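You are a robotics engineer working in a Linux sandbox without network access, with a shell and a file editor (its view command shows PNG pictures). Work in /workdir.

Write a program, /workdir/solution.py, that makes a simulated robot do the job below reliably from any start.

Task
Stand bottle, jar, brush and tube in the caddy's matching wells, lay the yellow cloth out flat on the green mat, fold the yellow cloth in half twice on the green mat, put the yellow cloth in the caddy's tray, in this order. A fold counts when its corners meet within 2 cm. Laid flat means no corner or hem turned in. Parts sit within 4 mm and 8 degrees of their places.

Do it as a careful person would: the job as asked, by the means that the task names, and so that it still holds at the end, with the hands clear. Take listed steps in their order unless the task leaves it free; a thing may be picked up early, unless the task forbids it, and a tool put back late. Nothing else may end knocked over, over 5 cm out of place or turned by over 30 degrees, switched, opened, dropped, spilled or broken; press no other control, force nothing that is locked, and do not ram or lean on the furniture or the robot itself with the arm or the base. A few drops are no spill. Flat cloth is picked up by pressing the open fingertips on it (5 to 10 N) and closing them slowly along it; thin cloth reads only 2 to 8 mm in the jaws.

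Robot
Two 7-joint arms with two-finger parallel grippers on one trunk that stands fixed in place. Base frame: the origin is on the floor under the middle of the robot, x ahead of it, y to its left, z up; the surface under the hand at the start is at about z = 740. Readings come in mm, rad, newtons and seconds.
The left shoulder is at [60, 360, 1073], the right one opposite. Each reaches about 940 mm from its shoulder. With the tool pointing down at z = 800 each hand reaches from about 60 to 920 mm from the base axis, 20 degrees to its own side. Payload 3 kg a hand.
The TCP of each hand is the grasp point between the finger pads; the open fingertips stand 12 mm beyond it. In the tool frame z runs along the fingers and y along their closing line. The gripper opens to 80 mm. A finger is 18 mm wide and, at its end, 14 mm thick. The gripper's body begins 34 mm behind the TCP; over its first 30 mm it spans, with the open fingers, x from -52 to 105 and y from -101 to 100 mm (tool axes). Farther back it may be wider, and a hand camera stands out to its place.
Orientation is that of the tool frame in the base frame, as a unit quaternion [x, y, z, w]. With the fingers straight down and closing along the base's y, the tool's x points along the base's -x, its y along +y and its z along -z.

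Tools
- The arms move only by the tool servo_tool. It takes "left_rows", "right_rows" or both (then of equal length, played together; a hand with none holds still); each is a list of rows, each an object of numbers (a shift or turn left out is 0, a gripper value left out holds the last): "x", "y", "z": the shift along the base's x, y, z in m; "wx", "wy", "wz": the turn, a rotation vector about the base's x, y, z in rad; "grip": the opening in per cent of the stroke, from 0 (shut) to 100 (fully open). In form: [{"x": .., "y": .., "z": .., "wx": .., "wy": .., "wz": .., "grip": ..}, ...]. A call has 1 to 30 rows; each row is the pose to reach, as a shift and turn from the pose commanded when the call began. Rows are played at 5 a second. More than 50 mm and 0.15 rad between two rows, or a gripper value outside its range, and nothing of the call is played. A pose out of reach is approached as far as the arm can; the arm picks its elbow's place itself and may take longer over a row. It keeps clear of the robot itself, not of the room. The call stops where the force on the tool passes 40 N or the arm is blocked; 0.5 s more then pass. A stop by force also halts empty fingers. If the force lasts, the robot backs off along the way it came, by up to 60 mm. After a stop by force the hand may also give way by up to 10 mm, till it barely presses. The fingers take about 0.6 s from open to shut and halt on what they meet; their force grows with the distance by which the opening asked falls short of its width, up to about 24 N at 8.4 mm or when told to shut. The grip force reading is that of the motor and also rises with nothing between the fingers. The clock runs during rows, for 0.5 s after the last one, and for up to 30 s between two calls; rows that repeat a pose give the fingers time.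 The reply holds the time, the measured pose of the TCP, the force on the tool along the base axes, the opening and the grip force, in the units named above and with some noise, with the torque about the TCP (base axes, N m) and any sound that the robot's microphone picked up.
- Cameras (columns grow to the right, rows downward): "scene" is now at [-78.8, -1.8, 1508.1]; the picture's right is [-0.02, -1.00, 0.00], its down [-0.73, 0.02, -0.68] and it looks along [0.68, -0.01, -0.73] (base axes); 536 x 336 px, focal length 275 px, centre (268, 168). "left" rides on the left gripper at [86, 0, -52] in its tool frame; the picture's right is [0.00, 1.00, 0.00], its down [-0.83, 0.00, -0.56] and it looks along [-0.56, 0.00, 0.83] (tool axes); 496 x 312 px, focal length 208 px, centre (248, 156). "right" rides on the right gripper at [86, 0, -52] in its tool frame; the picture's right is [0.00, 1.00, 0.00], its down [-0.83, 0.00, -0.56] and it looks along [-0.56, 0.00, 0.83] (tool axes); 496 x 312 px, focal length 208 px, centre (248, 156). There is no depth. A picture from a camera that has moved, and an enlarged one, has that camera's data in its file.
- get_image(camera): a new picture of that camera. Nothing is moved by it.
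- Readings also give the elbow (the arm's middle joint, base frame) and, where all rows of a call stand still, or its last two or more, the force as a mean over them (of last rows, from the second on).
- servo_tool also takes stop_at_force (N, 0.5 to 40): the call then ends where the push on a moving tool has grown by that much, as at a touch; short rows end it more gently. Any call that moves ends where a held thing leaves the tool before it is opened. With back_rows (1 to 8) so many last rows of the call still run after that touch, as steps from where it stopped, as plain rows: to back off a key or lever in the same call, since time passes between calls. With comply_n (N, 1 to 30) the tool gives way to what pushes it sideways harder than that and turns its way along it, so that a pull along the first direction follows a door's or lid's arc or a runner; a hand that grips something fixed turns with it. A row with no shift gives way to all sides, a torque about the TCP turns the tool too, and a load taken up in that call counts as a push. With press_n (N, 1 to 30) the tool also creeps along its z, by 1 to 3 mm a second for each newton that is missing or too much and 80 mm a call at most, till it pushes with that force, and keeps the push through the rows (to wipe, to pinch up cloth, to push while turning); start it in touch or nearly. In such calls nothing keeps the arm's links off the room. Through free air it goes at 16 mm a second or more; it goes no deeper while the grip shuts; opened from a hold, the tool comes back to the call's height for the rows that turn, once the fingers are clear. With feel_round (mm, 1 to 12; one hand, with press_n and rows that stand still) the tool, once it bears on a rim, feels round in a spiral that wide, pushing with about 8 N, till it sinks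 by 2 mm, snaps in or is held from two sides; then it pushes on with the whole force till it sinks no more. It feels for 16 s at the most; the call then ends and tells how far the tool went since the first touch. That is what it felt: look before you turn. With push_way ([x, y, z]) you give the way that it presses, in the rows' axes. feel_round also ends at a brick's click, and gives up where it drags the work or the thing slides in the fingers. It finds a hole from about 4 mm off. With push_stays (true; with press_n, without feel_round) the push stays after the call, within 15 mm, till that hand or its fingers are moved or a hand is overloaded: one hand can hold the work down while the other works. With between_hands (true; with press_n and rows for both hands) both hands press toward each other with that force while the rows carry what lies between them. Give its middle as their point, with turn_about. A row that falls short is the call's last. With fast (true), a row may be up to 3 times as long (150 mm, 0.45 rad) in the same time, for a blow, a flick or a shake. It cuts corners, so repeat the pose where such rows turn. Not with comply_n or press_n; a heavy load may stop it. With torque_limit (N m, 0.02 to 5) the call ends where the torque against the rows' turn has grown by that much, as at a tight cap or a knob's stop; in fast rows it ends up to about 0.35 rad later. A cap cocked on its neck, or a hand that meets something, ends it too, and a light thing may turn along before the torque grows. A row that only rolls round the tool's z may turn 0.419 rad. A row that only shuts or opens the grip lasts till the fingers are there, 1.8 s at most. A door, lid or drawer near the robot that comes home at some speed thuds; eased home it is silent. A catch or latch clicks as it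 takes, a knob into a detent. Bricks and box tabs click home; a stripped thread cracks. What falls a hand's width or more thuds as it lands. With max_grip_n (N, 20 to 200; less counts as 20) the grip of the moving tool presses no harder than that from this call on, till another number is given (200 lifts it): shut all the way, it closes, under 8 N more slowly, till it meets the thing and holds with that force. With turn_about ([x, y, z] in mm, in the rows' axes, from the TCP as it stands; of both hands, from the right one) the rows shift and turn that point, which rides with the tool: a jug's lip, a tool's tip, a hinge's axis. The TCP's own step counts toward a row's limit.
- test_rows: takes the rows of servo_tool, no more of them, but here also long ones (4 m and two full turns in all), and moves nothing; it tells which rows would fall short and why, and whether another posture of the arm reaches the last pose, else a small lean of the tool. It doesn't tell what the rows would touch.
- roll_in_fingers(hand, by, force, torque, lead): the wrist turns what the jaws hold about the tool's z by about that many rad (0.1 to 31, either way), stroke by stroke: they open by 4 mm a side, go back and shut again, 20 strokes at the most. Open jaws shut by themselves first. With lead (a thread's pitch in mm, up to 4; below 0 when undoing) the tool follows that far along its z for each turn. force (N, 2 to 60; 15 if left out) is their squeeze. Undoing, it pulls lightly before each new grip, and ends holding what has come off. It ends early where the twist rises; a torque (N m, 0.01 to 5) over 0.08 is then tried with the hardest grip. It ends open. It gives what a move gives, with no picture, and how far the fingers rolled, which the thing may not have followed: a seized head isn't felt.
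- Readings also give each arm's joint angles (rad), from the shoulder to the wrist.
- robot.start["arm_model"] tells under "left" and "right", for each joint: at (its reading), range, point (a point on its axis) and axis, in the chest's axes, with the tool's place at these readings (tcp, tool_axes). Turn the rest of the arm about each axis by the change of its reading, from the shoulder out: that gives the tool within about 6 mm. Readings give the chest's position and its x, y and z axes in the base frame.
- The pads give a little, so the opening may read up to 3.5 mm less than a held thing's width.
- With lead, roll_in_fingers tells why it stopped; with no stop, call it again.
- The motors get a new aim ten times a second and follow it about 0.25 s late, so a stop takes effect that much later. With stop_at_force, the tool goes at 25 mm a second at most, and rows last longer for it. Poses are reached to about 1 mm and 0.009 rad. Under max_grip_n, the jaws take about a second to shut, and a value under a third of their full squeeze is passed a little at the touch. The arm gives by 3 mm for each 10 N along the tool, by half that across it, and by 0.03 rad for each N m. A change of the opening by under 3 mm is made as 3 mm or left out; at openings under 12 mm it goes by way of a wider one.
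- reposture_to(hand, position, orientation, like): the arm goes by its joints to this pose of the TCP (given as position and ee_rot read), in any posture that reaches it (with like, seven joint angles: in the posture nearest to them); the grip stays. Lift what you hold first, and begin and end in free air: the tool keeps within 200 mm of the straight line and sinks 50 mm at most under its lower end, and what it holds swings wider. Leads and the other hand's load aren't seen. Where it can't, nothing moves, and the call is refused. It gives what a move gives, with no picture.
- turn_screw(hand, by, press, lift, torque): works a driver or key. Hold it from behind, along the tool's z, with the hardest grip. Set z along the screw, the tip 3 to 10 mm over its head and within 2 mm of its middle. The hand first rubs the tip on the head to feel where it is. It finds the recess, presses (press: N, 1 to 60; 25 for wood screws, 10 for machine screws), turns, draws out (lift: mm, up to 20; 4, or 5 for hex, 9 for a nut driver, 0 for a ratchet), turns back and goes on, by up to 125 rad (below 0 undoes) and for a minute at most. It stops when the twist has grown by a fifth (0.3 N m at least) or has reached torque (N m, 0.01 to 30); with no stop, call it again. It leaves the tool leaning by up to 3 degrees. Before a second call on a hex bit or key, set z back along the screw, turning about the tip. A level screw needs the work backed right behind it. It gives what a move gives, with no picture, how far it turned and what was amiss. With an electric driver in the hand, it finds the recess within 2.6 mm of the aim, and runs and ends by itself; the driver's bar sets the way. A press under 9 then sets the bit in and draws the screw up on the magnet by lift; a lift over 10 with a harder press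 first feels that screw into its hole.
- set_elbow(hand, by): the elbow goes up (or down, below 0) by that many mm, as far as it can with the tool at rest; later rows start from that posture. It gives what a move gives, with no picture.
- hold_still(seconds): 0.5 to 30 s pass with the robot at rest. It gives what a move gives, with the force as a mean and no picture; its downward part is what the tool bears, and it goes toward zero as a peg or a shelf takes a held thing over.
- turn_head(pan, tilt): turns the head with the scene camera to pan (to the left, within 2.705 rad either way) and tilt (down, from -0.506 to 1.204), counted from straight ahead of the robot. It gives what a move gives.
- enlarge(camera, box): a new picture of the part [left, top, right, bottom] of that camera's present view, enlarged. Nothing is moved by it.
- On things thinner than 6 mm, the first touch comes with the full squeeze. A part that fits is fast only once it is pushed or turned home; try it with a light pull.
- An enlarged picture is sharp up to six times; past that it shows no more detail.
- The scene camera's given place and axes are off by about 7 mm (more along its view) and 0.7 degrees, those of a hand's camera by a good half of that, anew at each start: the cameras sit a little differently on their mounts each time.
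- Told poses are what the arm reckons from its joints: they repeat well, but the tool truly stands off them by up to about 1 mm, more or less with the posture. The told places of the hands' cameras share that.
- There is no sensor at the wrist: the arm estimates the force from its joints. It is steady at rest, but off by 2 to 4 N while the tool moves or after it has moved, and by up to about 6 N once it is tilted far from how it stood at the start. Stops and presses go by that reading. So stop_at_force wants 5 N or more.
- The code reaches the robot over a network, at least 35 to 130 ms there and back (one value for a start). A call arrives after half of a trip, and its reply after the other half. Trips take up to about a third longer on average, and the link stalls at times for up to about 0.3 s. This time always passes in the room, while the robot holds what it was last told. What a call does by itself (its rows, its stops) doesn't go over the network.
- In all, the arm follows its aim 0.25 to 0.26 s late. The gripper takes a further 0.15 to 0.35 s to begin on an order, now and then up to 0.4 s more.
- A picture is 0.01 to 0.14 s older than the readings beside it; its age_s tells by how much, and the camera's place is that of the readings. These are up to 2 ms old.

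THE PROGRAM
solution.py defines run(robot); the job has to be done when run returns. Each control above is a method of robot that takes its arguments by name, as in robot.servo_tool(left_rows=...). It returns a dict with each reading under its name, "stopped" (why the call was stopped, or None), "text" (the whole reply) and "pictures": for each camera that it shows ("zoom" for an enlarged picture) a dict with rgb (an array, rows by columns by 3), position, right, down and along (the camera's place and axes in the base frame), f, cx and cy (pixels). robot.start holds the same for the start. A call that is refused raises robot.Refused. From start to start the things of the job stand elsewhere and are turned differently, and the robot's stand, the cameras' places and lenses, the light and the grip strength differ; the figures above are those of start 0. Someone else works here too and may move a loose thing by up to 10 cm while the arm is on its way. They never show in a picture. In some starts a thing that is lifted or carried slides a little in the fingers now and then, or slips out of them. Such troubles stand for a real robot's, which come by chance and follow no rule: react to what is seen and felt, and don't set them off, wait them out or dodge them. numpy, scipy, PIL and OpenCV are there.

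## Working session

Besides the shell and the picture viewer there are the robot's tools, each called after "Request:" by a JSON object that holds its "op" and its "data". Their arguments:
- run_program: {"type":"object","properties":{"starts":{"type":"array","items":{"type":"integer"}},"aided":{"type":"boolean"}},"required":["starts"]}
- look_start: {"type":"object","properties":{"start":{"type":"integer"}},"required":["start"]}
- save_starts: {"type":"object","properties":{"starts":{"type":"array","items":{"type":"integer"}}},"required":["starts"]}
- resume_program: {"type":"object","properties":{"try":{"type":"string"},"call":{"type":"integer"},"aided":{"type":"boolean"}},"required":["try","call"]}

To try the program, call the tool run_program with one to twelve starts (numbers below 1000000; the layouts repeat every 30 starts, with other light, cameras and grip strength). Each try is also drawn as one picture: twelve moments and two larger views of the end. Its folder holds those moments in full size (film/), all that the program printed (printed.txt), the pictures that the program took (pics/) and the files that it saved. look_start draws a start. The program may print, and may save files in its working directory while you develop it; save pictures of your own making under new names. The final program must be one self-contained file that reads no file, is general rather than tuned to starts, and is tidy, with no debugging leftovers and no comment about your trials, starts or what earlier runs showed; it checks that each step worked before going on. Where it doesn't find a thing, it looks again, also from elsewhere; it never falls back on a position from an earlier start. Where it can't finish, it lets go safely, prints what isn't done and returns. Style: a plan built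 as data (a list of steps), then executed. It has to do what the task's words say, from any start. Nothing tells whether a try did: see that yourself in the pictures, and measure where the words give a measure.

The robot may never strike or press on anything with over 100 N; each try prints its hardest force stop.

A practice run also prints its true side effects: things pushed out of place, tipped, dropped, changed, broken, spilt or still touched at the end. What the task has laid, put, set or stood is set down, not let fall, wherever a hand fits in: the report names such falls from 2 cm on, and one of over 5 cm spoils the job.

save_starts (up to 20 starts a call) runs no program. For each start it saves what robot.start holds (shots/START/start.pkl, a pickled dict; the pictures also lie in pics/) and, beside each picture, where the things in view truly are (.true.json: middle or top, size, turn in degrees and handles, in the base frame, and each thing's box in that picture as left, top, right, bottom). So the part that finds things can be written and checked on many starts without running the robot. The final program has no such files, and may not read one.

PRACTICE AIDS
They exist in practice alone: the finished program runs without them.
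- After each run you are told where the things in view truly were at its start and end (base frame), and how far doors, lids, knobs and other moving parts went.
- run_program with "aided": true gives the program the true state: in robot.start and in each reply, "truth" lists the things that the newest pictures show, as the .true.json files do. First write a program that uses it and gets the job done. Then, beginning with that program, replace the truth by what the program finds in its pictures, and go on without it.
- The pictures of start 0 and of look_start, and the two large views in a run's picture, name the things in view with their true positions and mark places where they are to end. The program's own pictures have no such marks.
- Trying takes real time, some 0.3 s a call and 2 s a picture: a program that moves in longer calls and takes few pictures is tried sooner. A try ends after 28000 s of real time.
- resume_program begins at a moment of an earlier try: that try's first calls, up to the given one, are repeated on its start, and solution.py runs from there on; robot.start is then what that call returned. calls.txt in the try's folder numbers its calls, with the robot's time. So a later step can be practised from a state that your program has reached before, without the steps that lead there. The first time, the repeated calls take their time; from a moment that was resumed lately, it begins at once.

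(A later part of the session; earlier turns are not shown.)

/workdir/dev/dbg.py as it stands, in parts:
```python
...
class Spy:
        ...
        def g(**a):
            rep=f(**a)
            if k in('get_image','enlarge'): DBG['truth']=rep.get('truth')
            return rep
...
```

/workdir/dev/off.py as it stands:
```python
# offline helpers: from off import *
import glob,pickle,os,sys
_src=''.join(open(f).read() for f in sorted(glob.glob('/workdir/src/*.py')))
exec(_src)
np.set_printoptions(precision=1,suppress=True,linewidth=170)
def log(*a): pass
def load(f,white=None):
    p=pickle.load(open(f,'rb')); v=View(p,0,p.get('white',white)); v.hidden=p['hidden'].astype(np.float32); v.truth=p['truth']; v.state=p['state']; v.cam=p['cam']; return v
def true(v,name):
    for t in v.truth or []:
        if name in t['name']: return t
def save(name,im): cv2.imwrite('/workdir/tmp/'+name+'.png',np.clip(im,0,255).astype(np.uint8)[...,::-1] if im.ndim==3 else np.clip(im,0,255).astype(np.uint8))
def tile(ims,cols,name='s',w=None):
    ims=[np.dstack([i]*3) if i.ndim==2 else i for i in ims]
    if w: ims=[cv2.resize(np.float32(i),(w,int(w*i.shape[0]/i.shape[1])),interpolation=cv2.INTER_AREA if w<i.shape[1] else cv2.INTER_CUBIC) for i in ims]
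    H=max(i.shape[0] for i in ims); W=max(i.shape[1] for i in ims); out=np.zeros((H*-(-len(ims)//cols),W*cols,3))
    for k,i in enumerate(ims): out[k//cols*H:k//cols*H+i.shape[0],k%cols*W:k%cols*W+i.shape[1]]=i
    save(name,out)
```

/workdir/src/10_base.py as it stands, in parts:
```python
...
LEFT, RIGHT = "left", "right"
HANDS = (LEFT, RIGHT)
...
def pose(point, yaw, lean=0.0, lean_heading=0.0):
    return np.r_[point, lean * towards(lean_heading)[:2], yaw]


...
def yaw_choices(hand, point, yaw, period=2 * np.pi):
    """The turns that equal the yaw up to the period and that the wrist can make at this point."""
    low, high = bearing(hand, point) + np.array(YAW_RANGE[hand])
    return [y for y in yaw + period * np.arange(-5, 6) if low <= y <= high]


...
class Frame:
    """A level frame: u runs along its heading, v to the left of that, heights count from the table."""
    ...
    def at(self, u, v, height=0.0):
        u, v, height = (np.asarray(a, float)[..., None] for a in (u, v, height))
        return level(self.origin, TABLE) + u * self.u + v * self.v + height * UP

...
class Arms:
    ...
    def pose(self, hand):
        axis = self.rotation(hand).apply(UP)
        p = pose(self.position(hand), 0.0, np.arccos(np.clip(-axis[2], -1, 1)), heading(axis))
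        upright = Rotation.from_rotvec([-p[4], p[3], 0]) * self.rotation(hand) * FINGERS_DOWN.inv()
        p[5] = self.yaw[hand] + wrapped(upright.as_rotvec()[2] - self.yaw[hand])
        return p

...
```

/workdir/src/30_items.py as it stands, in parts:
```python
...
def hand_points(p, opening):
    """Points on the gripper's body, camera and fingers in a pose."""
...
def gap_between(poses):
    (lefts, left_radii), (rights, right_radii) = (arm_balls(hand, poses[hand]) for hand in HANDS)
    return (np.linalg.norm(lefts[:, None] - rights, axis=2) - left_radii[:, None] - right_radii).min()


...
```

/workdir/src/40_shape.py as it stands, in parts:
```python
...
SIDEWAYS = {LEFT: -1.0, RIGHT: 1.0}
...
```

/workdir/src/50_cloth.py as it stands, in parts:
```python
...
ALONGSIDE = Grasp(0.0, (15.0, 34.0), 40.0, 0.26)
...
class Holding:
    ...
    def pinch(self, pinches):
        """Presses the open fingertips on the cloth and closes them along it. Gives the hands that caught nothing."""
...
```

```bash
cd /workdir && ls; ls dev; ls tries 2>/dev/null | tail -30; cat dev/dbg.py; cat dev/build.sh; cat dev/mock.py | head -120; cat dev/mock_script.py; cat dev/sum.py; cat dev/vo.py
```

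```text
__pycache__
dev
pics
runs
shots
solution.py
src
start0
tmp
arms.py
base0.py
build.sh
chain.py
dbg.py
ids.py
ik.py
last.sh
lib1.py
lib2.py
mock.py
mock_script.py
off.py
pads.py
pushed.py
sheet.py
sum.py
vo.py
vs.py
vt.py
x_cloth.py
x_data.py
x_items.py
x_lib.py
x_unfold.py
import pickle, os, sys
LOG=open('log.txt','w'); SHOTS=[]; DBG={'truth':None,'n':0}
def log(*a): print(*[np.round(x,1).tolist() if isinstance(x,np.ndarray) else round(float(x),2) if isinstance(x,(float,np.floating)) else x for x in a],file=LOG,flush=True)
CALLS=open('trace.txt','w')
def trace(arms,rows,options):
    R=arms.readings
    print(R['time'],len(next(iter(rows.values()))),options or '',*[f"{h[0]} {R[h+'_position']} F{R[h+'_wrist_force']} w{R[h+'_gripper_width']} g{R[h+'_grip_force']}" for h in rows],R['stopped'] or '',file=CALLS,flush=True)
    if R['stopped']: log('STOP',R['time'],R['stopped'][:90])
    elif 'short' in R['text']: log('TEXT',R['time'],[l for l in R['text'].splitlines() if 'short' in l][0][:250])
def keep(arms,camera,view):
    DBG['n']+=1; os.makedirs('views',exist_ok=True)
    pickle.dump(dict(rgb=view.rgb.astype(np.uint8),hidden=view.hidden>0,position=view.position,right=view.axes[0],down=view.axes[1],along=view.axes[2],f=view.focal,cx=view.centre[0],cy=view.centre[1],white=view.white,cam=camera,truth=DBG['truth'],
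        state={k:v for k,v in arms.readings.items() if k not in('pictures','text','arm_model')}),open('views/%03d.pkl'%DBG['n'],'wb'))
class Spy:
    def __init__(s,r): s._r=r; s.start=r.start; s.Refused=r.Refused; DBG['truth']=r.start.get('truth')
    def __getattr__(s,k):
        f=getattr(s._r,k)
        def g(**a):
            rep=f(**a)
            if k in('get_image','enlarge'): DBG['truth']=rep.get('truth')
            return rep
        return g
def true(name):
    t=_true(name)
    return t if t is None or 'cloth' in name or 'tray' in name else {k:t[k] for k in('centre','tilt','yaw')}
def _true(name):
    for t in DBG['truth'] or []:
        if name in t['name']: return t
def true_cloth(mat,tag=''):
    t=true('yellow cloth')
    if t: c=np.array(t['own_corners']); log('  TRUE',tag,'#%d'%DBG['n'],np.c_[mat.local(c),c[:,2]-740].round().astype(int).tolist(),t['lies_open'],t['top_z']-740); return c
def save(name,im): cv2.imwrite(name+'.png',np.clip(im,0,255).astype(np.uint8)[...,::-1] if im.ndim==3 else np.clip(im,0,255).astype(np.uint8))
#!/bin/bash
# dev/build.sh [extra.py]: dev build (with logging);  dev/build.sh final : clean build
cd /workdir
if [ "$1" = final ]; then cat src/*.py | grep -v '#D$' > solution.py
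else cat src/*.py dev/dbg.py dev/ids.py "$@" > solution.py; fi
python -m py_compile solution.py
# smoke test of the motion code with a kinematic stand-in: python dev/mock.py [dx dy]
import sys,os,pickle; os.makedirs('/workdir/tmp/mock',exist_ok=True); os.chdir('/workdir/tmp/mock')
exec(open('/workdir/solution.py').read())
def keep(*a): pass
class Fake:
    class Refused(Exception): pass
    def __init__(s):
        s.start=pickle.load(open('/workdir/shots/0/start.pkl','rb')); s.S={k:v for k,v in s.start.items() if k not in('pictures','arm_model')}; s.S.update(stopped=None,text=''); s.poly=None; s.least=1e9; s.taut=240
    def servo_tool(s,left_rows=None,right_rows=None,**o):
        n=0; P={}
        for h,rows in ((LEFT,left_rows),(RIGHT,right_rows)):
            if not rows: continue
            assert 1<=len(rows)<=30 and n in(0,len(rows)); n=len(rows); k=3 if o.get('fast') else 1
            A=np.array([[0]*6]+[[r.get(c,0) for c in('x','y','z','wx','wy','wz')] for r in rows],float)
            assert np.linalg.norm(np.diff(A[:,:3],axis=0),axis=1).max()<=.05*k,'row too long'
            R=Rotation.from_rotvec(A[:,3:]); assert (R[1:]*R[:-1].inv()).magnitude().max()<=.15*k,'row turns too far'
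            s.S[h+'_position']=list(np.array(s.S[h+'_position'])+1000*A[-1,:3]); s.S[h+'_ee_rot']=list((R[-1]*Rotation.from_quat(s.S[h+'_ee_rot'])).as_quat())
            if o.get('press_n'): s.S[h+'_position'][2]=754
            g=[r['grip'] for r in rows if 'grip' in r]
            if g: assert 0<=min(g) and max(g)<=100; s.S[h+'_gripper_width']=max(g[-1]*.8,2.2); s.S[h+'_grip_force']=24*(g[-1]==0)
        if o.get('stop_at_force')==6 and right_rows and abs(right_rows[-1].get('z',0))<1e-6:
            d=np.subtract(s.S['right_position'],s.S['left_position']); s.S['right_position']=list(s.S['left_position']+unit(d)*s.taut); return dict(s.S,stopped='force')
        s.S['time']+=n*.2+.5; return dict(s.S)
    def hold_still(s,seconds): s.S['time']+=seconds; return dict(s.S)
    def pic(s,camera):
        if camera=='scene': p=dict(s.start['pictures']['scene'])
        else:
            R=Rotation.from_quat(s.S[camera+'_ee_rot']); p=dict(position=s.S[camera+'_position']+R.apply([86,0,-52]),right=R.apply([0,1,0]),down=R.apply([-.829,0,-.559]),along=R.apply([-.559,0,.829]),f=208,cx=248,cy=156,rgb=np.zeros((312,496,3)))
        v=View(p,0,np.ones(3)); px=np.stack(np.meshgrid(np.arange(v.rgb.shape[1]),np.arange(v.rgb.shape[0])),-1)+.5; X=v.on_level(px,742)[...,:2]
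        im=np.full(v.rgb.shape,200,np.uint8); inside=v.rays(px)[...,2]<0
        for a,b in zip(s.poly,np.roll(s.poly,-1,0)): inside&=(b[0]-a[0])*(X[...,1]-a[1])-(b[1]-a[1])*(X[...,0]-a[0])>0
        im[inside]=(210,170,30); p['rgb']=im; return p
    def get_image(s,camera): return dict(s.S,pictures={camera:s.pic(camera)})
    def enlarge(s,camera,box): return dict(s.S,pictures={'zoom':s.pic(camera)})
d=np.array([*map(float,sys.argv[1:3])] or [0,0])
r=Fake(); b=Bench(r); b.mat=m=Frame(np.array([827,-191.])+d,-np.pi/4); b.mat_half=np.array([310,185.]); b.caddy=Frame(m.at(-435,-54),m.angle); b.standing={i:b.caddy.at(*i.well,FLOOR) for i in ITEMS}
b.cameras.white={c:np.full(3,200.) for c in('scene',LEFT,RIGHT)}
f=Folding(b)
def rect(u0,u1,v0,v1): r.poly=m.at([u0,u1,u1,u0],[v0,v0,v1,v1])
def tri(tip,d): r.poly=np.array([tip,tip-150*d+140*across(d),tip-150*d-140*across(d)])
_f=Arms.follow
def follow(s,samples,*a,**k):
    P={h:samples[h] if h in samples else [s.pose(h)]*len(next(iter(samples.values()))) for h in HANDS}
    g=min(gap_between({LEFT:l,RIGHT:q}) for l,q in zip(P[LEFT],P[RIGHT])); room=min(b.room(p,s.width(h)) for h in samples for p in samples[h])
    far=[h for h in samples for p in samples[h] if not within_reach(h,shifted(p,-6*towards(bearing(h,p)))) or p[5] not in yaw_choices(h,p,p[5])]
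    if g<20 or room<6 or far: print('  !',[x.name for x in __import__('traceback').extract_stack()[1:-1]],'gap',round(g),'room',round(room),far[:1])
    return _f(s,samples,*a,**k)
Arms.follow=follow
def T(n): print(n,round(r.S['time']))
exec(open('/workdir/dev/mock_script.py').read())
b.park(*HANDS); rect(-80,80,-80,50); f.survey(); f.take_hem(); n=f.trail_lowest_corner(); tri(n-20*LEFTWARD,LEFTWARD); f.take_tip(LEFT,n,LEFTWARD); r.taut=330
n=f.trail_next_corner(); tri(n+20*AHEAD+20*LEFTWARD,-AHEAD); f.take_tip(RIGHT,n,-AHEAD); r.taut=240; f.lay_flat(); T('spread')
rect(-290,0,-148,142); f.survey(); f.take_edge(f.edge(-1),ASTRIDE); f.lay_flat(); T('relay')
f.survey(); f.fold_once(); T('fold1'); rect(-285,5,-150,-2); f.survey()
_d=f.double
def dbl(lane,span): rect(-273,-127,-150,0); _d(lane,span)
f.double=dbl; f.fold_again(); T('fold2'); f.survey(); f.put_away(); T('tray'); f.let_go()
rect(-290,0,-148,142); f.survey(); f.take_edge(f.edge(0),ASTRIDE); f.swing_round(f.lane(-145),220,ASTRIDE,0,300); f.let_go(); T('letgo2')
f.survey(); f.take_hem(); f.trail_lowest_corner(); f.let_go(); T('letgo1')
# dev/sum.py RUN [starts]: one line per attempt
import sys,re,glob,ast
run=sys.argv[1]
dirs=[f'/workdir/runs/{run}_start{s}' for s in sys.argv[2:]] or sorted(glob.glob(f'/workdir/runs/{run}_*'),key=lambda d:int(re.findall(r'start(\d+)',d)[0]))
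N=lambda t:re.sub(r'\.0\b','',t).replace(', ',',')
for d in dirs:
    print('==',d.split('_',1)[1]); o=[]; last=''
    for l in open(d+'/log.txt'):
        w=l.split()
        if l.startswith(' pinch'): o.append(w[1][0].upper()+('%.1f'%float(w[-3]) if w[-1]=='OK' else 'x')+('!' if w[-1]=='OK' and float(w[-2])<12 else ''))
        elif l.startswith(' stretch'): o.append('s%.0f'%float(w[2]))
        elif 'TRUE survey' in l: o.append('o'+w[-2]+w[2])
        elif l.startswith(' shape [') and int(w[-1])>700: o.append(N(l[l.index('stray'):].strip()).replace('stray ','st').replace('gaps ','g').replace('trueoff ','t').replace('area ','a'))
        elif l.startswith(('SETBACK','FLAT','FOLD','DONE','  recover','ITEMFAIL')): print('  ',*o,'|',re.sub(r"[']",'',N(l.strip().replace('SETBACK ','').replace('DONE lay ','')))[:110]); o=[]
    if o: print('  ',*o)
# dev/vo.py RUN cols width half[:u:v] start:n,n ...  top-down redraws with true corners
import sys,re; sys.path.insert(0,'/workdir/dev')
from off import *
run,cols,w=sys.argv[1],int(sys.argv[2]),int(sys.argv[3]); o=[*map(float,sys.argv[4].split(':'))]; ims=[]
for a in sys.argv[5:]:
    s,ns=a.split(':'); d=glob.glob(f'/workdir/runs/{run}_start{s}')[0]
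    mo=np.array(re.findall(r'^mat \[([-\d.]+), ([-\d.]+)',open(d+'/log.txt').read(),re.M)[-1],float)
    for n in ns.split(','):
        v=load(d+'/views/%03d.pkl'%int(n)); t=true(v,'yellow cloth')
        F=Frame(Frame(mo,-np.pi/4).at(*o[1:3]) if len(o)>1 else np.array(t['centre']),-np.pi/4); k=2*o[0]/w
        im=np.ascontiguousarray(np.clip(v.sample(v.rgb,Grid(F,o[0],k).points(2))[::-1]*1.2,0,255).astype(np.uint8))
        if t:
            for p in F.local(np.array(t['own_corners'])): cv2.circle(im,(int((p[0]+o[0])/k),int((o[0]-p[1])/k)),3,(255,0,0),1)
        cv2.putText(im,f"{s} #{n}",(4,16),0,.55,(255,0,255),2); ims.append(im)
tile(ims,cols,w=w)
```

View /workdir/start0/pics/000_scene.png

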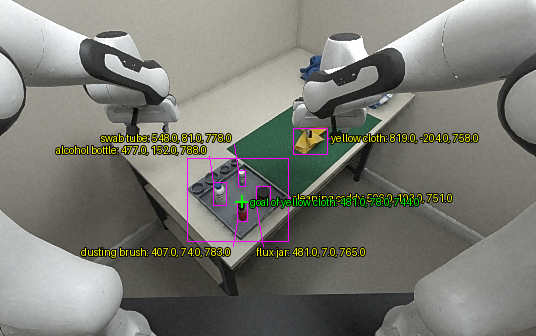

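```bash
cd /workdir && python dev/sum.py 021; cat dev/chain.py | head -60; nproc; free -g | head -2
```

```text
== start0
   o0.21#8 R2.0 L2.4 s329 Rx R2.4 s230 o0.91#18 st26 g[3,14,7,6] t[35,16,8,10] a794 | 124.4
   L2.0 R3.0 s226 o0.9#23 st40 g[7,2,47,6] t[3,20,93,8] a791 | 164
   Lx R3.2 L2.2 s225 o0.93#29 st36 g[9,0,50,5] t[13,12,80,7] a818 | 213.6
   Lx R2.8 L2.2 s226 o0.94#35 st33 g[6,5,41,2] t[9,3,73,4] a817 | 265.9
   Lx R2.8 L2.2 s227 o0.96#41 st30 g[6,1,42,4] t[14,4,68,6] a841 | 313.7
   L2.2 R2.8 s237 o0.95#46 st26 g[8,1,38,5] t[11,4,62,6] a853 | 351.1
== start1
   o0.21#8 R10.4 R2.2 L2.8 s325 Rx R2.4 s243 o0.84#18 st17 g[3,15,4,11] t[21,17,9,23] a745 | 137.1
   L1.6 R3.2 s232 o0.96#23 st10 g[11,12,1,1] t[9,14,8,5] a841 | 177.7
   L2.4 Rx R2.0 s231 o0.97#29 st15 g[3,20,6,4] t[0,21,7,9] a846 | 229.4
   L2.0 R2.4 s242 o0.99#34 st6 g[7,1,4,7] t[5,3,19,3] a863 | 272.2
   | FLAT 272.2
   Lx R2.4 | 291.6 an arm fell short of its aim [fold_once,take_edge,travel]
== start3
   o0.21#8 R1.9 L3.5 s295 R1.9 s225 o0.72#17 | 117.3
   R3.0 R2.2 L2.6 s340 R2.1 s241 o0.7#26 | 226.3
   Rx R2.6 L2.6 s323 R1.9 s232 o0.67#35 | 336.2
== start8
   o0.21#8 R2.0 L2.2 s300 Rx R2.2 s195 | 107.8 the hands do not hold two neighbouring corners [spread,lay_flat]
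   o0.41#18 R2.6 L2.6 s364 R2.0 s239 o0.84#27 st54 g[1,6,9,10] t[55,7,6,8] a726 | 222.3
   | 226.1 the cloth is no longer where it lay [take_edge]
   o0.84#32 st55 g[1,7,8,10] t[55,7,6,8] a725 | 236.8 the cloth is no longer where it lay [take_edge]
   o0.84#37 st53 g[1,7,7,10] t[54,7,6,8] a725 | 246.8 the cloth is no longer where it lay [take_edge]
   o0.84#42 st54 g[1,7,7,10] t[55,7,6,8] a726 | 256.7 the cloth is no longer where it lay [take_edge]
   o0.84#47 st53 g[1,7,8,10] t[54,7,6,8] a725 | 266.3 the cloth is no longer where it lay [take_edge]
   o0.84#52 st52 g[1,7,8,9] t[54,7,6,9] a726 | 276.2 the cloth is no longer where it lay [take_edge]
   o0.84#57 st53 g[1,7,8,9] t[54,7,6,8] a725 | 286.2 the cloth is no longer where it lay [take_edge]
   o0.84#62 st53 g[1,7,8,10] t[54,7,6,8] a725 | 297.6 the cloth is no longer where it lay [take_edge]
   o0.84#67 st53 g[1,7,8,10] t[54,7,6,9] a725 | 308 the cloth is no longer where it lay [take_edge]
   o0.84#72 st53 g[1,7,9,10] t[54,7,6,8] a725 | 320.4 the cloth is no longer where it lay [take_edge]
   o0.84#77 st53 g[1,7,8,10] t[54,8,5,8] a724 | 332.3 the cloth is no longer where it lay [take_edge]
   o0.84#82 st53 g[1,7,8,10] t[54,7,5,8] a724
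== start9
   o0.21#8 R2.3 L2.1 s322 R1.9 s236 o0.91#17 st29 g[4,3,11,5] t[1,29,8,7] a795 | 115.5
   | 120.5 the cloth is no longer where it lay [take_edge]
   o0.91#22 st29 g[3,2,10,5] t[1,29,7,6] a793 | 132.1 the cloth is no longer where it lay [take_edge]
   o0.91#27 st29 g[4,3,10,5] t[1,29,8,6] a795 | 142.9 the cloth is no longer where it lay [take_edge]
   o0.91#32 st30 g[4,2,11,5] t[1,30,8,6] a794 | 153.4 the cloth is no longer where it lay [take_edge]
   o0.91#37 st29 g[4,2,11,5] t[1,29,7,6] a794 L2.3 R2.1 s238 o0.97#42 st5 g[5,2,7,3] t[4,3,5,3] a845 | 202.5
   | FLAT 202.5
   L2.3 R1.9 s244 o0.48#53 | FOLD1 248.1 [10,14,281,286,292,298]
   | 254.8 stopped in row 19 (left hand): the arm was blocked (arm near the other [fold_again,take_edge,travel]
   o0.48#56 R1.9 L1.9 s366 R2.1 s241 o0.47#65 | 361.7
== start10
   o0.21#8 R1.9 L2.4 s304 R1.9 s212 o0.59#17 | 114.7
   R1.9 L1.9 s338 Rx R3.1 s249 o0.61#27 | 221.1
   R1.9 L2.2 s373 R1.9 s243 o0.95#36 st9 g[2,0,5,3] t[1,6,5,4] a826 | 320
   | FLAT 320
   L2.2 R2.4 s238 o0.47#47 | FOLD1 369.9 [9,32,272,277,294,298]
   L2.2 R2.4 | 391.3 an arm fell short of its aim [fold_again,swing_round,move]
   o0.3#52
== start11
   o0.21#8 R1.8 L2.4 s292 R2.1 s188 | 97 the hands do not hold two neighbouring corners [spread,lay_flat]
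   o0.32#17 R3.0 R2.4 | 156.1 a tip of the cloth lies out of reach [spread,take_tip]
   o0.22#22 R2.1 Lx L2.4 s342 R2.4 s226 o0.64#32 | 284.6
   R2.1 Lx L4.2 s258 R2.4 s299 | 373.4 the hands do not hold two neighbouring corners [spread,lay_flat]
   o0.42#42
== start12
   o0.21#8 R2.3 L2.5 s295 R2.1 s223 o0.81#17 | 112.3
   R1.9 L2.9 s333 Rx R2.3 s238 o0.76#27 | 220.4
   R1.9 L2.5 s316 R2.1 s238 o0.95#36 st11 g[4,13,12,4] t[5,15,8,12] a831 | 316.6
   L2.1 R2.1 s239 o0.87#41 st25 g[15,3,6,15] t[16,2,15,37] a774 | 358.6
== start14
   o0.21#8 R2.1 L2.3 s287 Rx R2.3 s222 o0.52#18 | 130.1
   R1.9 L2.5 s371 R2.1 s240 o0.75#27 | 227.1
   Rx R2.3 L2.5 s334 Rx R2.5 s228 o0.91#37 st17 g[5,5,9,22] t[11,13,7,38] a799 | 346.2
== start17
   o0.21#8 R2.4 L3.8 s307 R1.8 s240 o0.73#17 | 112.9
   Rx R2.4 L3.8 s316 | 181.5 a tip of the cloth lies out of reach [spread,take_tip]
   o0.36#26 R1.8 L5.2 s309 | 252.2 a tip of the cloth lies out of reach [spread,take_tip]
   o0.38#34 R2.4 L3.8 s299 | 325 a tip of the cloth lies out of reach [spread,take_tip]
   o0.44#42
import numpy as np, cv2, sys
def sim(prof,L=262,n=16,damp=0.8,tau=0.07,mu=0.6,dt=0.002,T=None,drag=0.0):
    prof=np.array(prof,float); prof[:,1]-=10; l=L/n
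    x=np.c_[np.full(n+1,prof[0,0]),prof[0,1]-l*np.arange(n+1)]; v=np.zeros_like(x); a=prof[0].copy(); b=a.copy(); out=[]; first=None
    for k in range(int((T or len(prof)*0.2+0.6)/dt)):
        t=k*dt; aim=np.array([np.interp(t/0.2,np.arange(len(prof)),prof[:,i]) for i in (0,1)])
        a+=(aim-a)*dt/tau; b+=(a-b)*dt/tau
        v[:,1]-=9810*dt; v*=1-damp*dt; p=x+v*dt; p[0]=b; pen=np.zeros(n+1)
        for it in range(25):
            for s in (0,1):
                i=np.arange(s,n,2); d=p[i+1]-p[i]; r=np.linalg.norm(d,axis=1,keepdims=True); c=d*(r-l)/r
                w=np.where(i==0,0,.5)[:,None]; p[i]+=w*c; p[i+1]-=(1-w)*c
            q=np.maximum(-p[:,1],0); pen+=q; p[:,1]+=q
        dx=p[:,0]-x[:,0]; p[:,0]-=np.sign(dx)*np.minimum(abs(dx),mu*pen)
        v=(p-x)/dt; x=p
        if first is None and x[-1,1]<0.5: d=x[-1]-x[-3]; first=(round(t,2),round(x[-1,0]),round(np.degrees(np.arctan2(d[0],-d[1]))),round(v[-1,0]))
        if k%50==0: out.append(x.copy())
    return out,first
P={'B':[(-10,292),(35,292),(80,285),(45,235),(0,195),(-40,150),(-80,105),(-110,65),(-120,30)],
   'B2':[(-10,292),(35,292),(80,280),(40,205),(-10,150),(-60,105),(-100,65),(-120,30)],
   'C':[(-70,295),(5,295),(80,285),(40,200),(-20,145),(-70,100),(-110,60),(-120,30)],
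   'D':[(-70,295),(10,295),(90,280),(70,180),(0,130),(-60,90),(-110,55),(-120,30)],
   'E':[(-40,295),(25,295),(90,280),(50,190),(0,140),(-60,90),(-110,55),(-120,30)]}
if __name__=='__main__':
  ims=[]
  for k,p in P.items():
    row=[]
    for damp,tau in ((0.8,0.05),(2.5,0.09)):
        out,first=sim(p,damp=damp,tau=tau); print(k,damp,tau,'contact t,v,angle,speed',first,'final hem',out[-1][-1].round())
        im=np.full((320,460,3),255,np.uint8)
        for j,x in enumerate(out): cv2.polylines(im,[np.int32(np.c_[x[:,0]+170,305-x[:,1]])],False,(255-12*j,40,12*j),1,cv2.LINE_AA)
        row.append(cv2.resize(im,(320,222),interpolation=cv2.INTER_AREA))
    ims.append(np.vstack(row))
  cv2.imwrite('/workdir/tmp/s.png',np.hstack(ims))
2
               total        used        free      shared  buff/cache   available
Mem:               3           0           3           0           0           3
```

```bash
cd /workdir && python dev/vo.py 021 4 300 200 0:18,23,29,46 1:18,23,29,34 9:42,53 10:36,47
```

```text
(no output)
```

View /workdir/tmp/s.png

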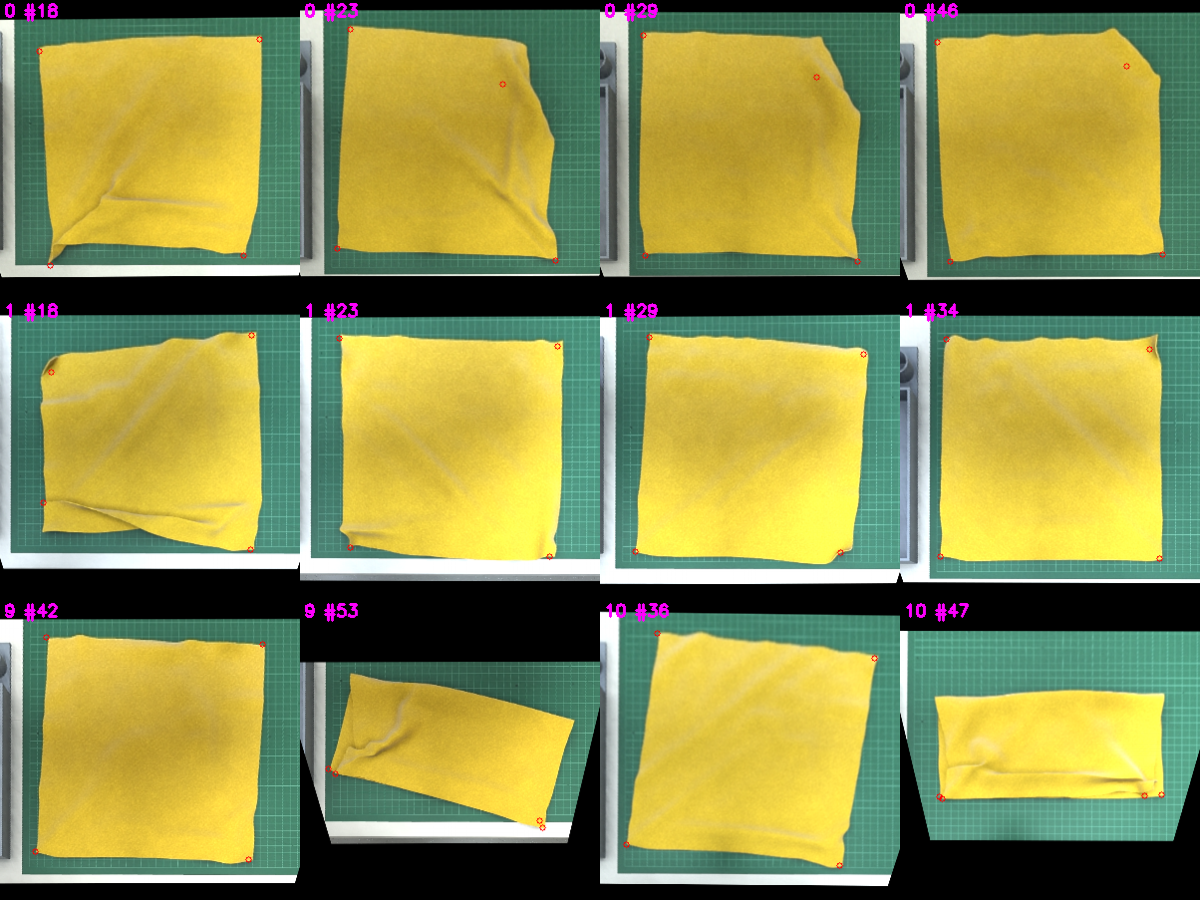

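```bash
cd /workdir && grep -n "STOP\|TEXT" runs/021_start{1,9,10}/log.txt | cut -c1-330; tail -22 runs/021_start10/trace.txt | cut -c1-230 | head -16; grep -n "lower\|landed\|released" runs/021_start{9,10}/log.txt | tail -14 | cut -c1-200
cat > tmp/g.py <<'E'
import sys; sys.argv=sys.argv[:1]
src=open('/workdir/dev/mock.py').read().split("exec(open('/workdir/dev/mock_script.py')")[0]; exec(src)
for ang,c in ((0,(-150,-100)),(-np.pi/2,(-240,-70))):
  for lean in (0.12,0.26,0.35,0.45):
    out=[]
    for span in (90,100,115,130,220):
        e=Frame(m.at(*c),m.angle+ang); g=replace(ALONGSIDE,lean=lean); P={}
        for h in HANDS:
            p=g.pinch(h,e,e.at(SIDEWAYS[h]*(span/2+15),-34)); p.yaw=yaw_choices(h,p.point,p.yaw)[0]; P[h]=p.pose(14)
        out.append(round(gap_between(P)))
    print(ang,lean,out,[round(P[h][5],2) for h in HANDS], min(hand_points(P[LEFT],40)[0][:,2])-740)
E
python tmp/g.py
```

```text
runs/021_start1/log.txt:21:STOP 77.6 stopped in row 18 (right hand): the force on the tool changed by as much as was asked; the
runs/021_start1/log.txt:28:STOP 97.3 stopped in row 2 (right hand): the held thing left the tool; the commanded pose is now the
runs/021_start1/log.txt:33:STOP 117.2 stopped in row 10 (right hand): the force on the tool changed by as much as was asked; the
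runs/021_start1/log.txt:43:STOP 157.7 stopped in row 9 (right hand): the force on the tool changed by as much as was asked; the 
runs/021_start1/log.txt:55:STOP 208.7 stopped in row 8 (right hand): the force on the tool changed by as much as was asked; the 
runs/021_start1/log.txt:65:STOP 251.6 stopped in row 11 (right hand): the force on the tool changed by as much as was asked; the
runs/021_start1/log.txt:76:TEXT 291.6 left hand out of reach, approached as far as the arm can: row 1 (row 1: the arm would meet the other arm; short by 36.0 mm and 0.0 rad)
runs/021_start1/log.txt:79:TEXT 293.0 left hand out of reach, approached as far as the arm can: row 1 (row 1: the arm would meet the other arm; short by 45.0 mm and 0.0 rad)
runs/021_start9/log.txt:20:STOP 66.0 stopped in row 18 (right hand): the force on the tool changed by as much as was asked; the
runs/021_start9/log.txt:28:STOP 94.9 stopped in row 9 (right hand): the force on the tool changed by as much as was asked; the 
runs/021_start9/log.txt:62:STOP 181.7 stopped in row 9 (right hand): the force on the tool changed by as much as was asked; the 
runs/021_start9/log.txt:73:STOP 222.2 stopped in row 8 (right hand): the force on the tool changed by as much as was asked; the 
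runs/021_start9/log.txt:87:STOP 254.8 stopped in row 19 (left hand): the arm was blocked (arm near the other arm); the commanded
runs/021_start9/log.txt:99:STOP 311.6 stopped in row 27 (right hand): the force on the tool changed by as much as was asked; the
runs/021_start9/log.txt:107:STOP 342.4 stopped in row 11 (right hand): the force on the tool changed by as much as was asked; the
runs/021_start10/log.txt:20:STOP 66.7 stopped in row 13 (right hand): the force on the tool changed by as much as was asked; the
runs/021_start10/log.txt:28:STOP 95.3 stopped in row 5 (right hand): the force on the tool changed by as much as was asked; the 
runs/021_start10/log.txt:41:STOP 162.4 stopped in row 21 (right hand): the force on the tool changed by as much as was asked; the
runs/021_start10/log.txt:48:STOP 182.5 stopped in row 2 (right hand): the held thing left the tool; the commanded pose is now the
runs/021_start10/log.txt:53:STOP 202.2 stopped in row 13 (right hand): the force on the tool changed by as much as was asked; the
runs/021_start10/log.txt:56:STOP 213.7 stopped in row 5 (left hand): the force on the tool passed its limit at 40 N (the readings
runs/021_start10/log.txt:67:STOP 271.7 stopped in row 29 (right hand): the force on the tool changed by as much as was asked; the
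runs/021_start10/log.txt:75:STOP 299.8 stopped in row 11 (right hand): the force on the tool changed by as much as was asked; the
runs/021_start10/log.txt:86:STOP 341.1 stopped in row 6 (right hand): the force on the tool changed by as much as was asked; the 
runs/021_start10/log.txt:104:TEXT 391.3 left hand out of reach, approached as far as the arm can: row 21 (row 21: the arm would meet the other arm; short by 5.0 mm and 0.052 rad)
runs/021_start10/log.txt:107:TEXT 395.7 left hand out of reach, approached as far as the arm can: row 6 (row 6: the arm would meet the other arm; short by 5.0 mm and 0.0 rad)
350.1 24  l [586.0, -70.3, 794.1] F[1.2, 1.3, 0.8] w2.2 g36.2 r [750.4, -235.0, 795.6] F[0.7, 0.8, 0.5] w2.4 g35.9 
351.9 5  l [596.1, -85.9, 788.3] F[-0.4, 0.8, 2.5] w2.2 g35.9 r [760.2, -250.9, 787.4] F[-1.6, 1.2, 0.4] w2.4 g36.1 
353.8 6  l [604.6, -82.2, 764.5] F[1.8, -0.4, 0.4] w2.2 g35.7 r [764.0, -249.6, 764.1] F[0.2, 2.5, 0.0] w2.4 g36.3 
355.5 6 {'press_n': 3.0} l [604.9, -82.4, 759.4] F[1.3, 0.3, 1.7] w2.2 g35.8 r [764.4, -248.8, 758.4] F[0.5, 1.7, 0.6] w2.4 g35.8 
362.9 8 {'press_n': 3.0} l [605.2, -82.7, 756.3] F[2.2, 1.1, 1.9] w43.7 g0.2 r [764.2, -248.6, 755.7] F[-0.3, 1.6, 3.5] w43.9 g0.0 
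364.1 3  l [605.9, -82.1, 800.9] F[1.9, 1.8, -0.5] w43.7 g0.0 r [763.1, -248.5, 798.9] F[0.9, 1.0, -1.1] w44.2 g0.1 
367.6 14  l [449.5, 399.1, 1049.1] F[0.4, 1.9, 0.2] w79.7 g0.1 r [480.7, -450.6, 1050.4] F[1.9, 0.5, -0.2] w79.9 g0.0 
369.9 8  r [629.2, -205.6, 1070.1] F[0.4, 0.5, 0.3] w79.9 g0.1 
375.0 20  l [676.5, -13.4, 800.7] F[1.8, 1.2, -1.1] w59.8 g0.0 r [607.2, -86.7, 801.4] F[-0.2, 0.3, 0.3] w60.0 g0.1 
376.5 2  l [666.1, -25.7, 782.8] F[0.5, 1.9, -0.6] w39.6 g0.0 r [603.3, -88.0, 782.9] F[1.4, 0.4, 0.0] w40.1 g0.1 
378.0 5 {'stop_at_force': 15} l [667.0, -24.6, 761.8] F[0.2, 0.5, -0.7] w39.6 g0.1 r [603.5, -88.1, 762.3] F[0.9, 0.6, 1.9] w40.1 g0.1 
379.8 6 {'press_n': 10.0} l [666.2, -26.4, 756.1] F[-0.2, 2.2, 10.2] w39.8 g0.7 r [605.2, -87.0, 756.4] F[-0.3, 0.5, 8.1] w40.1 g0.1 
383.1 2 {'press_n': 10.0, 'max_grip_n': 20} l [666.1, -26.7, 756.2] F[-0.2, 3.6, 9.4] w2.4 g21.9 r [606.4, -86.9, 756.6] F[0.2, 1.0, 10.3] w2.6 g22.3 
384.1 2  l [665.1, -26.6, 761.2] F[-0.3, 1.9, -0.7] w2.4 g21.7 r [605.4, -86.5, 761.3] F[0.4, 1.2, -0.6] w2.6 g22.4 
385.6 2 {'max_grip_n': 200} l [665.0, -26.6, 761.3] F[-0.2, 1.7, -0.6] w2.2 g36.0 r [605.3, -86.5, 761.4] F[0.3, 1.2, -0.6] w2.4 g35.9 
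391.3 23  l [576.5, -129.7, 1039.9] F[1.6, 2.0, 0.5] w2.2 g36.4 r [625.4, -198.1, 1040.2] F[-0.1, 1.7, -0.1] w2.4 g36.2 
runs/021_start9/log.txt:77: lower [-304.8, -106.8] [-16.5, -165.5]
runs/021_start9/log.txt:80: lower [-304.5, -106.5] [-22.2, -180.0]
runs/021_start9/log.txt:81:  TRUE landed #49 [[-293, -103, 11], [-36, -182, 16], [-37, -180, 1], [-308, -96, 1]] 0.47 19.0
runs/021_start9/log.txt:82:  TRUE released #50 [[-296, -121, 8], [-19, -193, 5], [-23, -184, 2], [-306, -114, 1]] 0.48 18.0
runs/021_start9/log.txt:83:  TRUE released #51 [[-296, -121, 8], [-19, -193, 5], [-23, -184, 2], [-306, -114, 1]] 0.48 18.0
runs/021_start9/log.txt:109:  TRUE landed #63 [[-19, -69, 8], [-52, 127, 1], [-17, -146, 15], [-262, -103, 1]] 0.44 32.0
runs/021_start10/log.txt:30:  TRUE landed #15 [[-272, -162, 6], [-21, -139, 4], [-22, 117, 1], [-149, 22, 2]] 0.51 34.0
runs/021_start10/log.txt:55:  TRUE landed #25 [[-54, 99, 5], [-231, 15, 12], [-235, -166, 1], [-48, -100, 1]] 0.54 34.0
runs/021_start10/log.txt:77:  TRUE landed #34 [[-291, -130, 9], [-9, -139, 5], [28, 127, 6], [-267, 140, 2]] 0.87 16.0
runs/021_start10/log.txt:90: lower [-267.1, -102.9] [22.5, -102.2]
runs/021_start10/log.txt:93: lower [-264.4, -102.4] [25.2, -106.9]
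runs/021_start10/log.txt:94:  TRUE landed #43 [[-246, -106, 15], [5, -104, 22], [31, -99, 6], [-263, -104, 1]] 0.46 23.0
runs/021_start10/log.txt:95:  TRUE released #44 [[-260, -101, 7], [11, -95, 26], [34, -93, 4], [-265, -97, 1]] 0.47 26.0
runs/021_start10/log.txt:96:  TRUE released #45 [[-260, -101, 7], [11, -95, 26], [34, -93, 4], [-265, -97, 1]] 0.47 26.0
0 0.12 [-19, -12, 0, 12, 85] [np.float64(-0.79), np.float64(2.36)] 35.1857118536949
0 0.26 [-1, 9, 24, 39, 129] [np.float64(-0.79), np.float64(2.36)] 19.86380130789712
0 0.35 [8, 18, 33, 48, 138] [np.float64(-0.79), np.float64(2.36)] 9.934402453988469
0 0.45 [18, 28, 43, 58, 148] [np.float64(-0.79), np.float64(2.36)] -1.0561796016882
-1.5707963267948966 0.12 [-6, -3, 12, 27, 117] [np.float64(-2.36), np.float64(0.79)] 35.1857118536949
-1.5707963267948966 0.26 [-1, 9, 24, 39, 129] [np.float64(-2.36), np.float64(0.79)] 19.86380130789712
-1.5707963267948966 0.35 [8, 18, 33, 48, 138] [np.float64(-2.36), np.float64(0.79)] 9.934402453988469
-1.5707963267948966 0.45 [18, 28, 43, 58, 148] [np.float64(-2.36), np.float64(0.79)] -1.0561796016882
```

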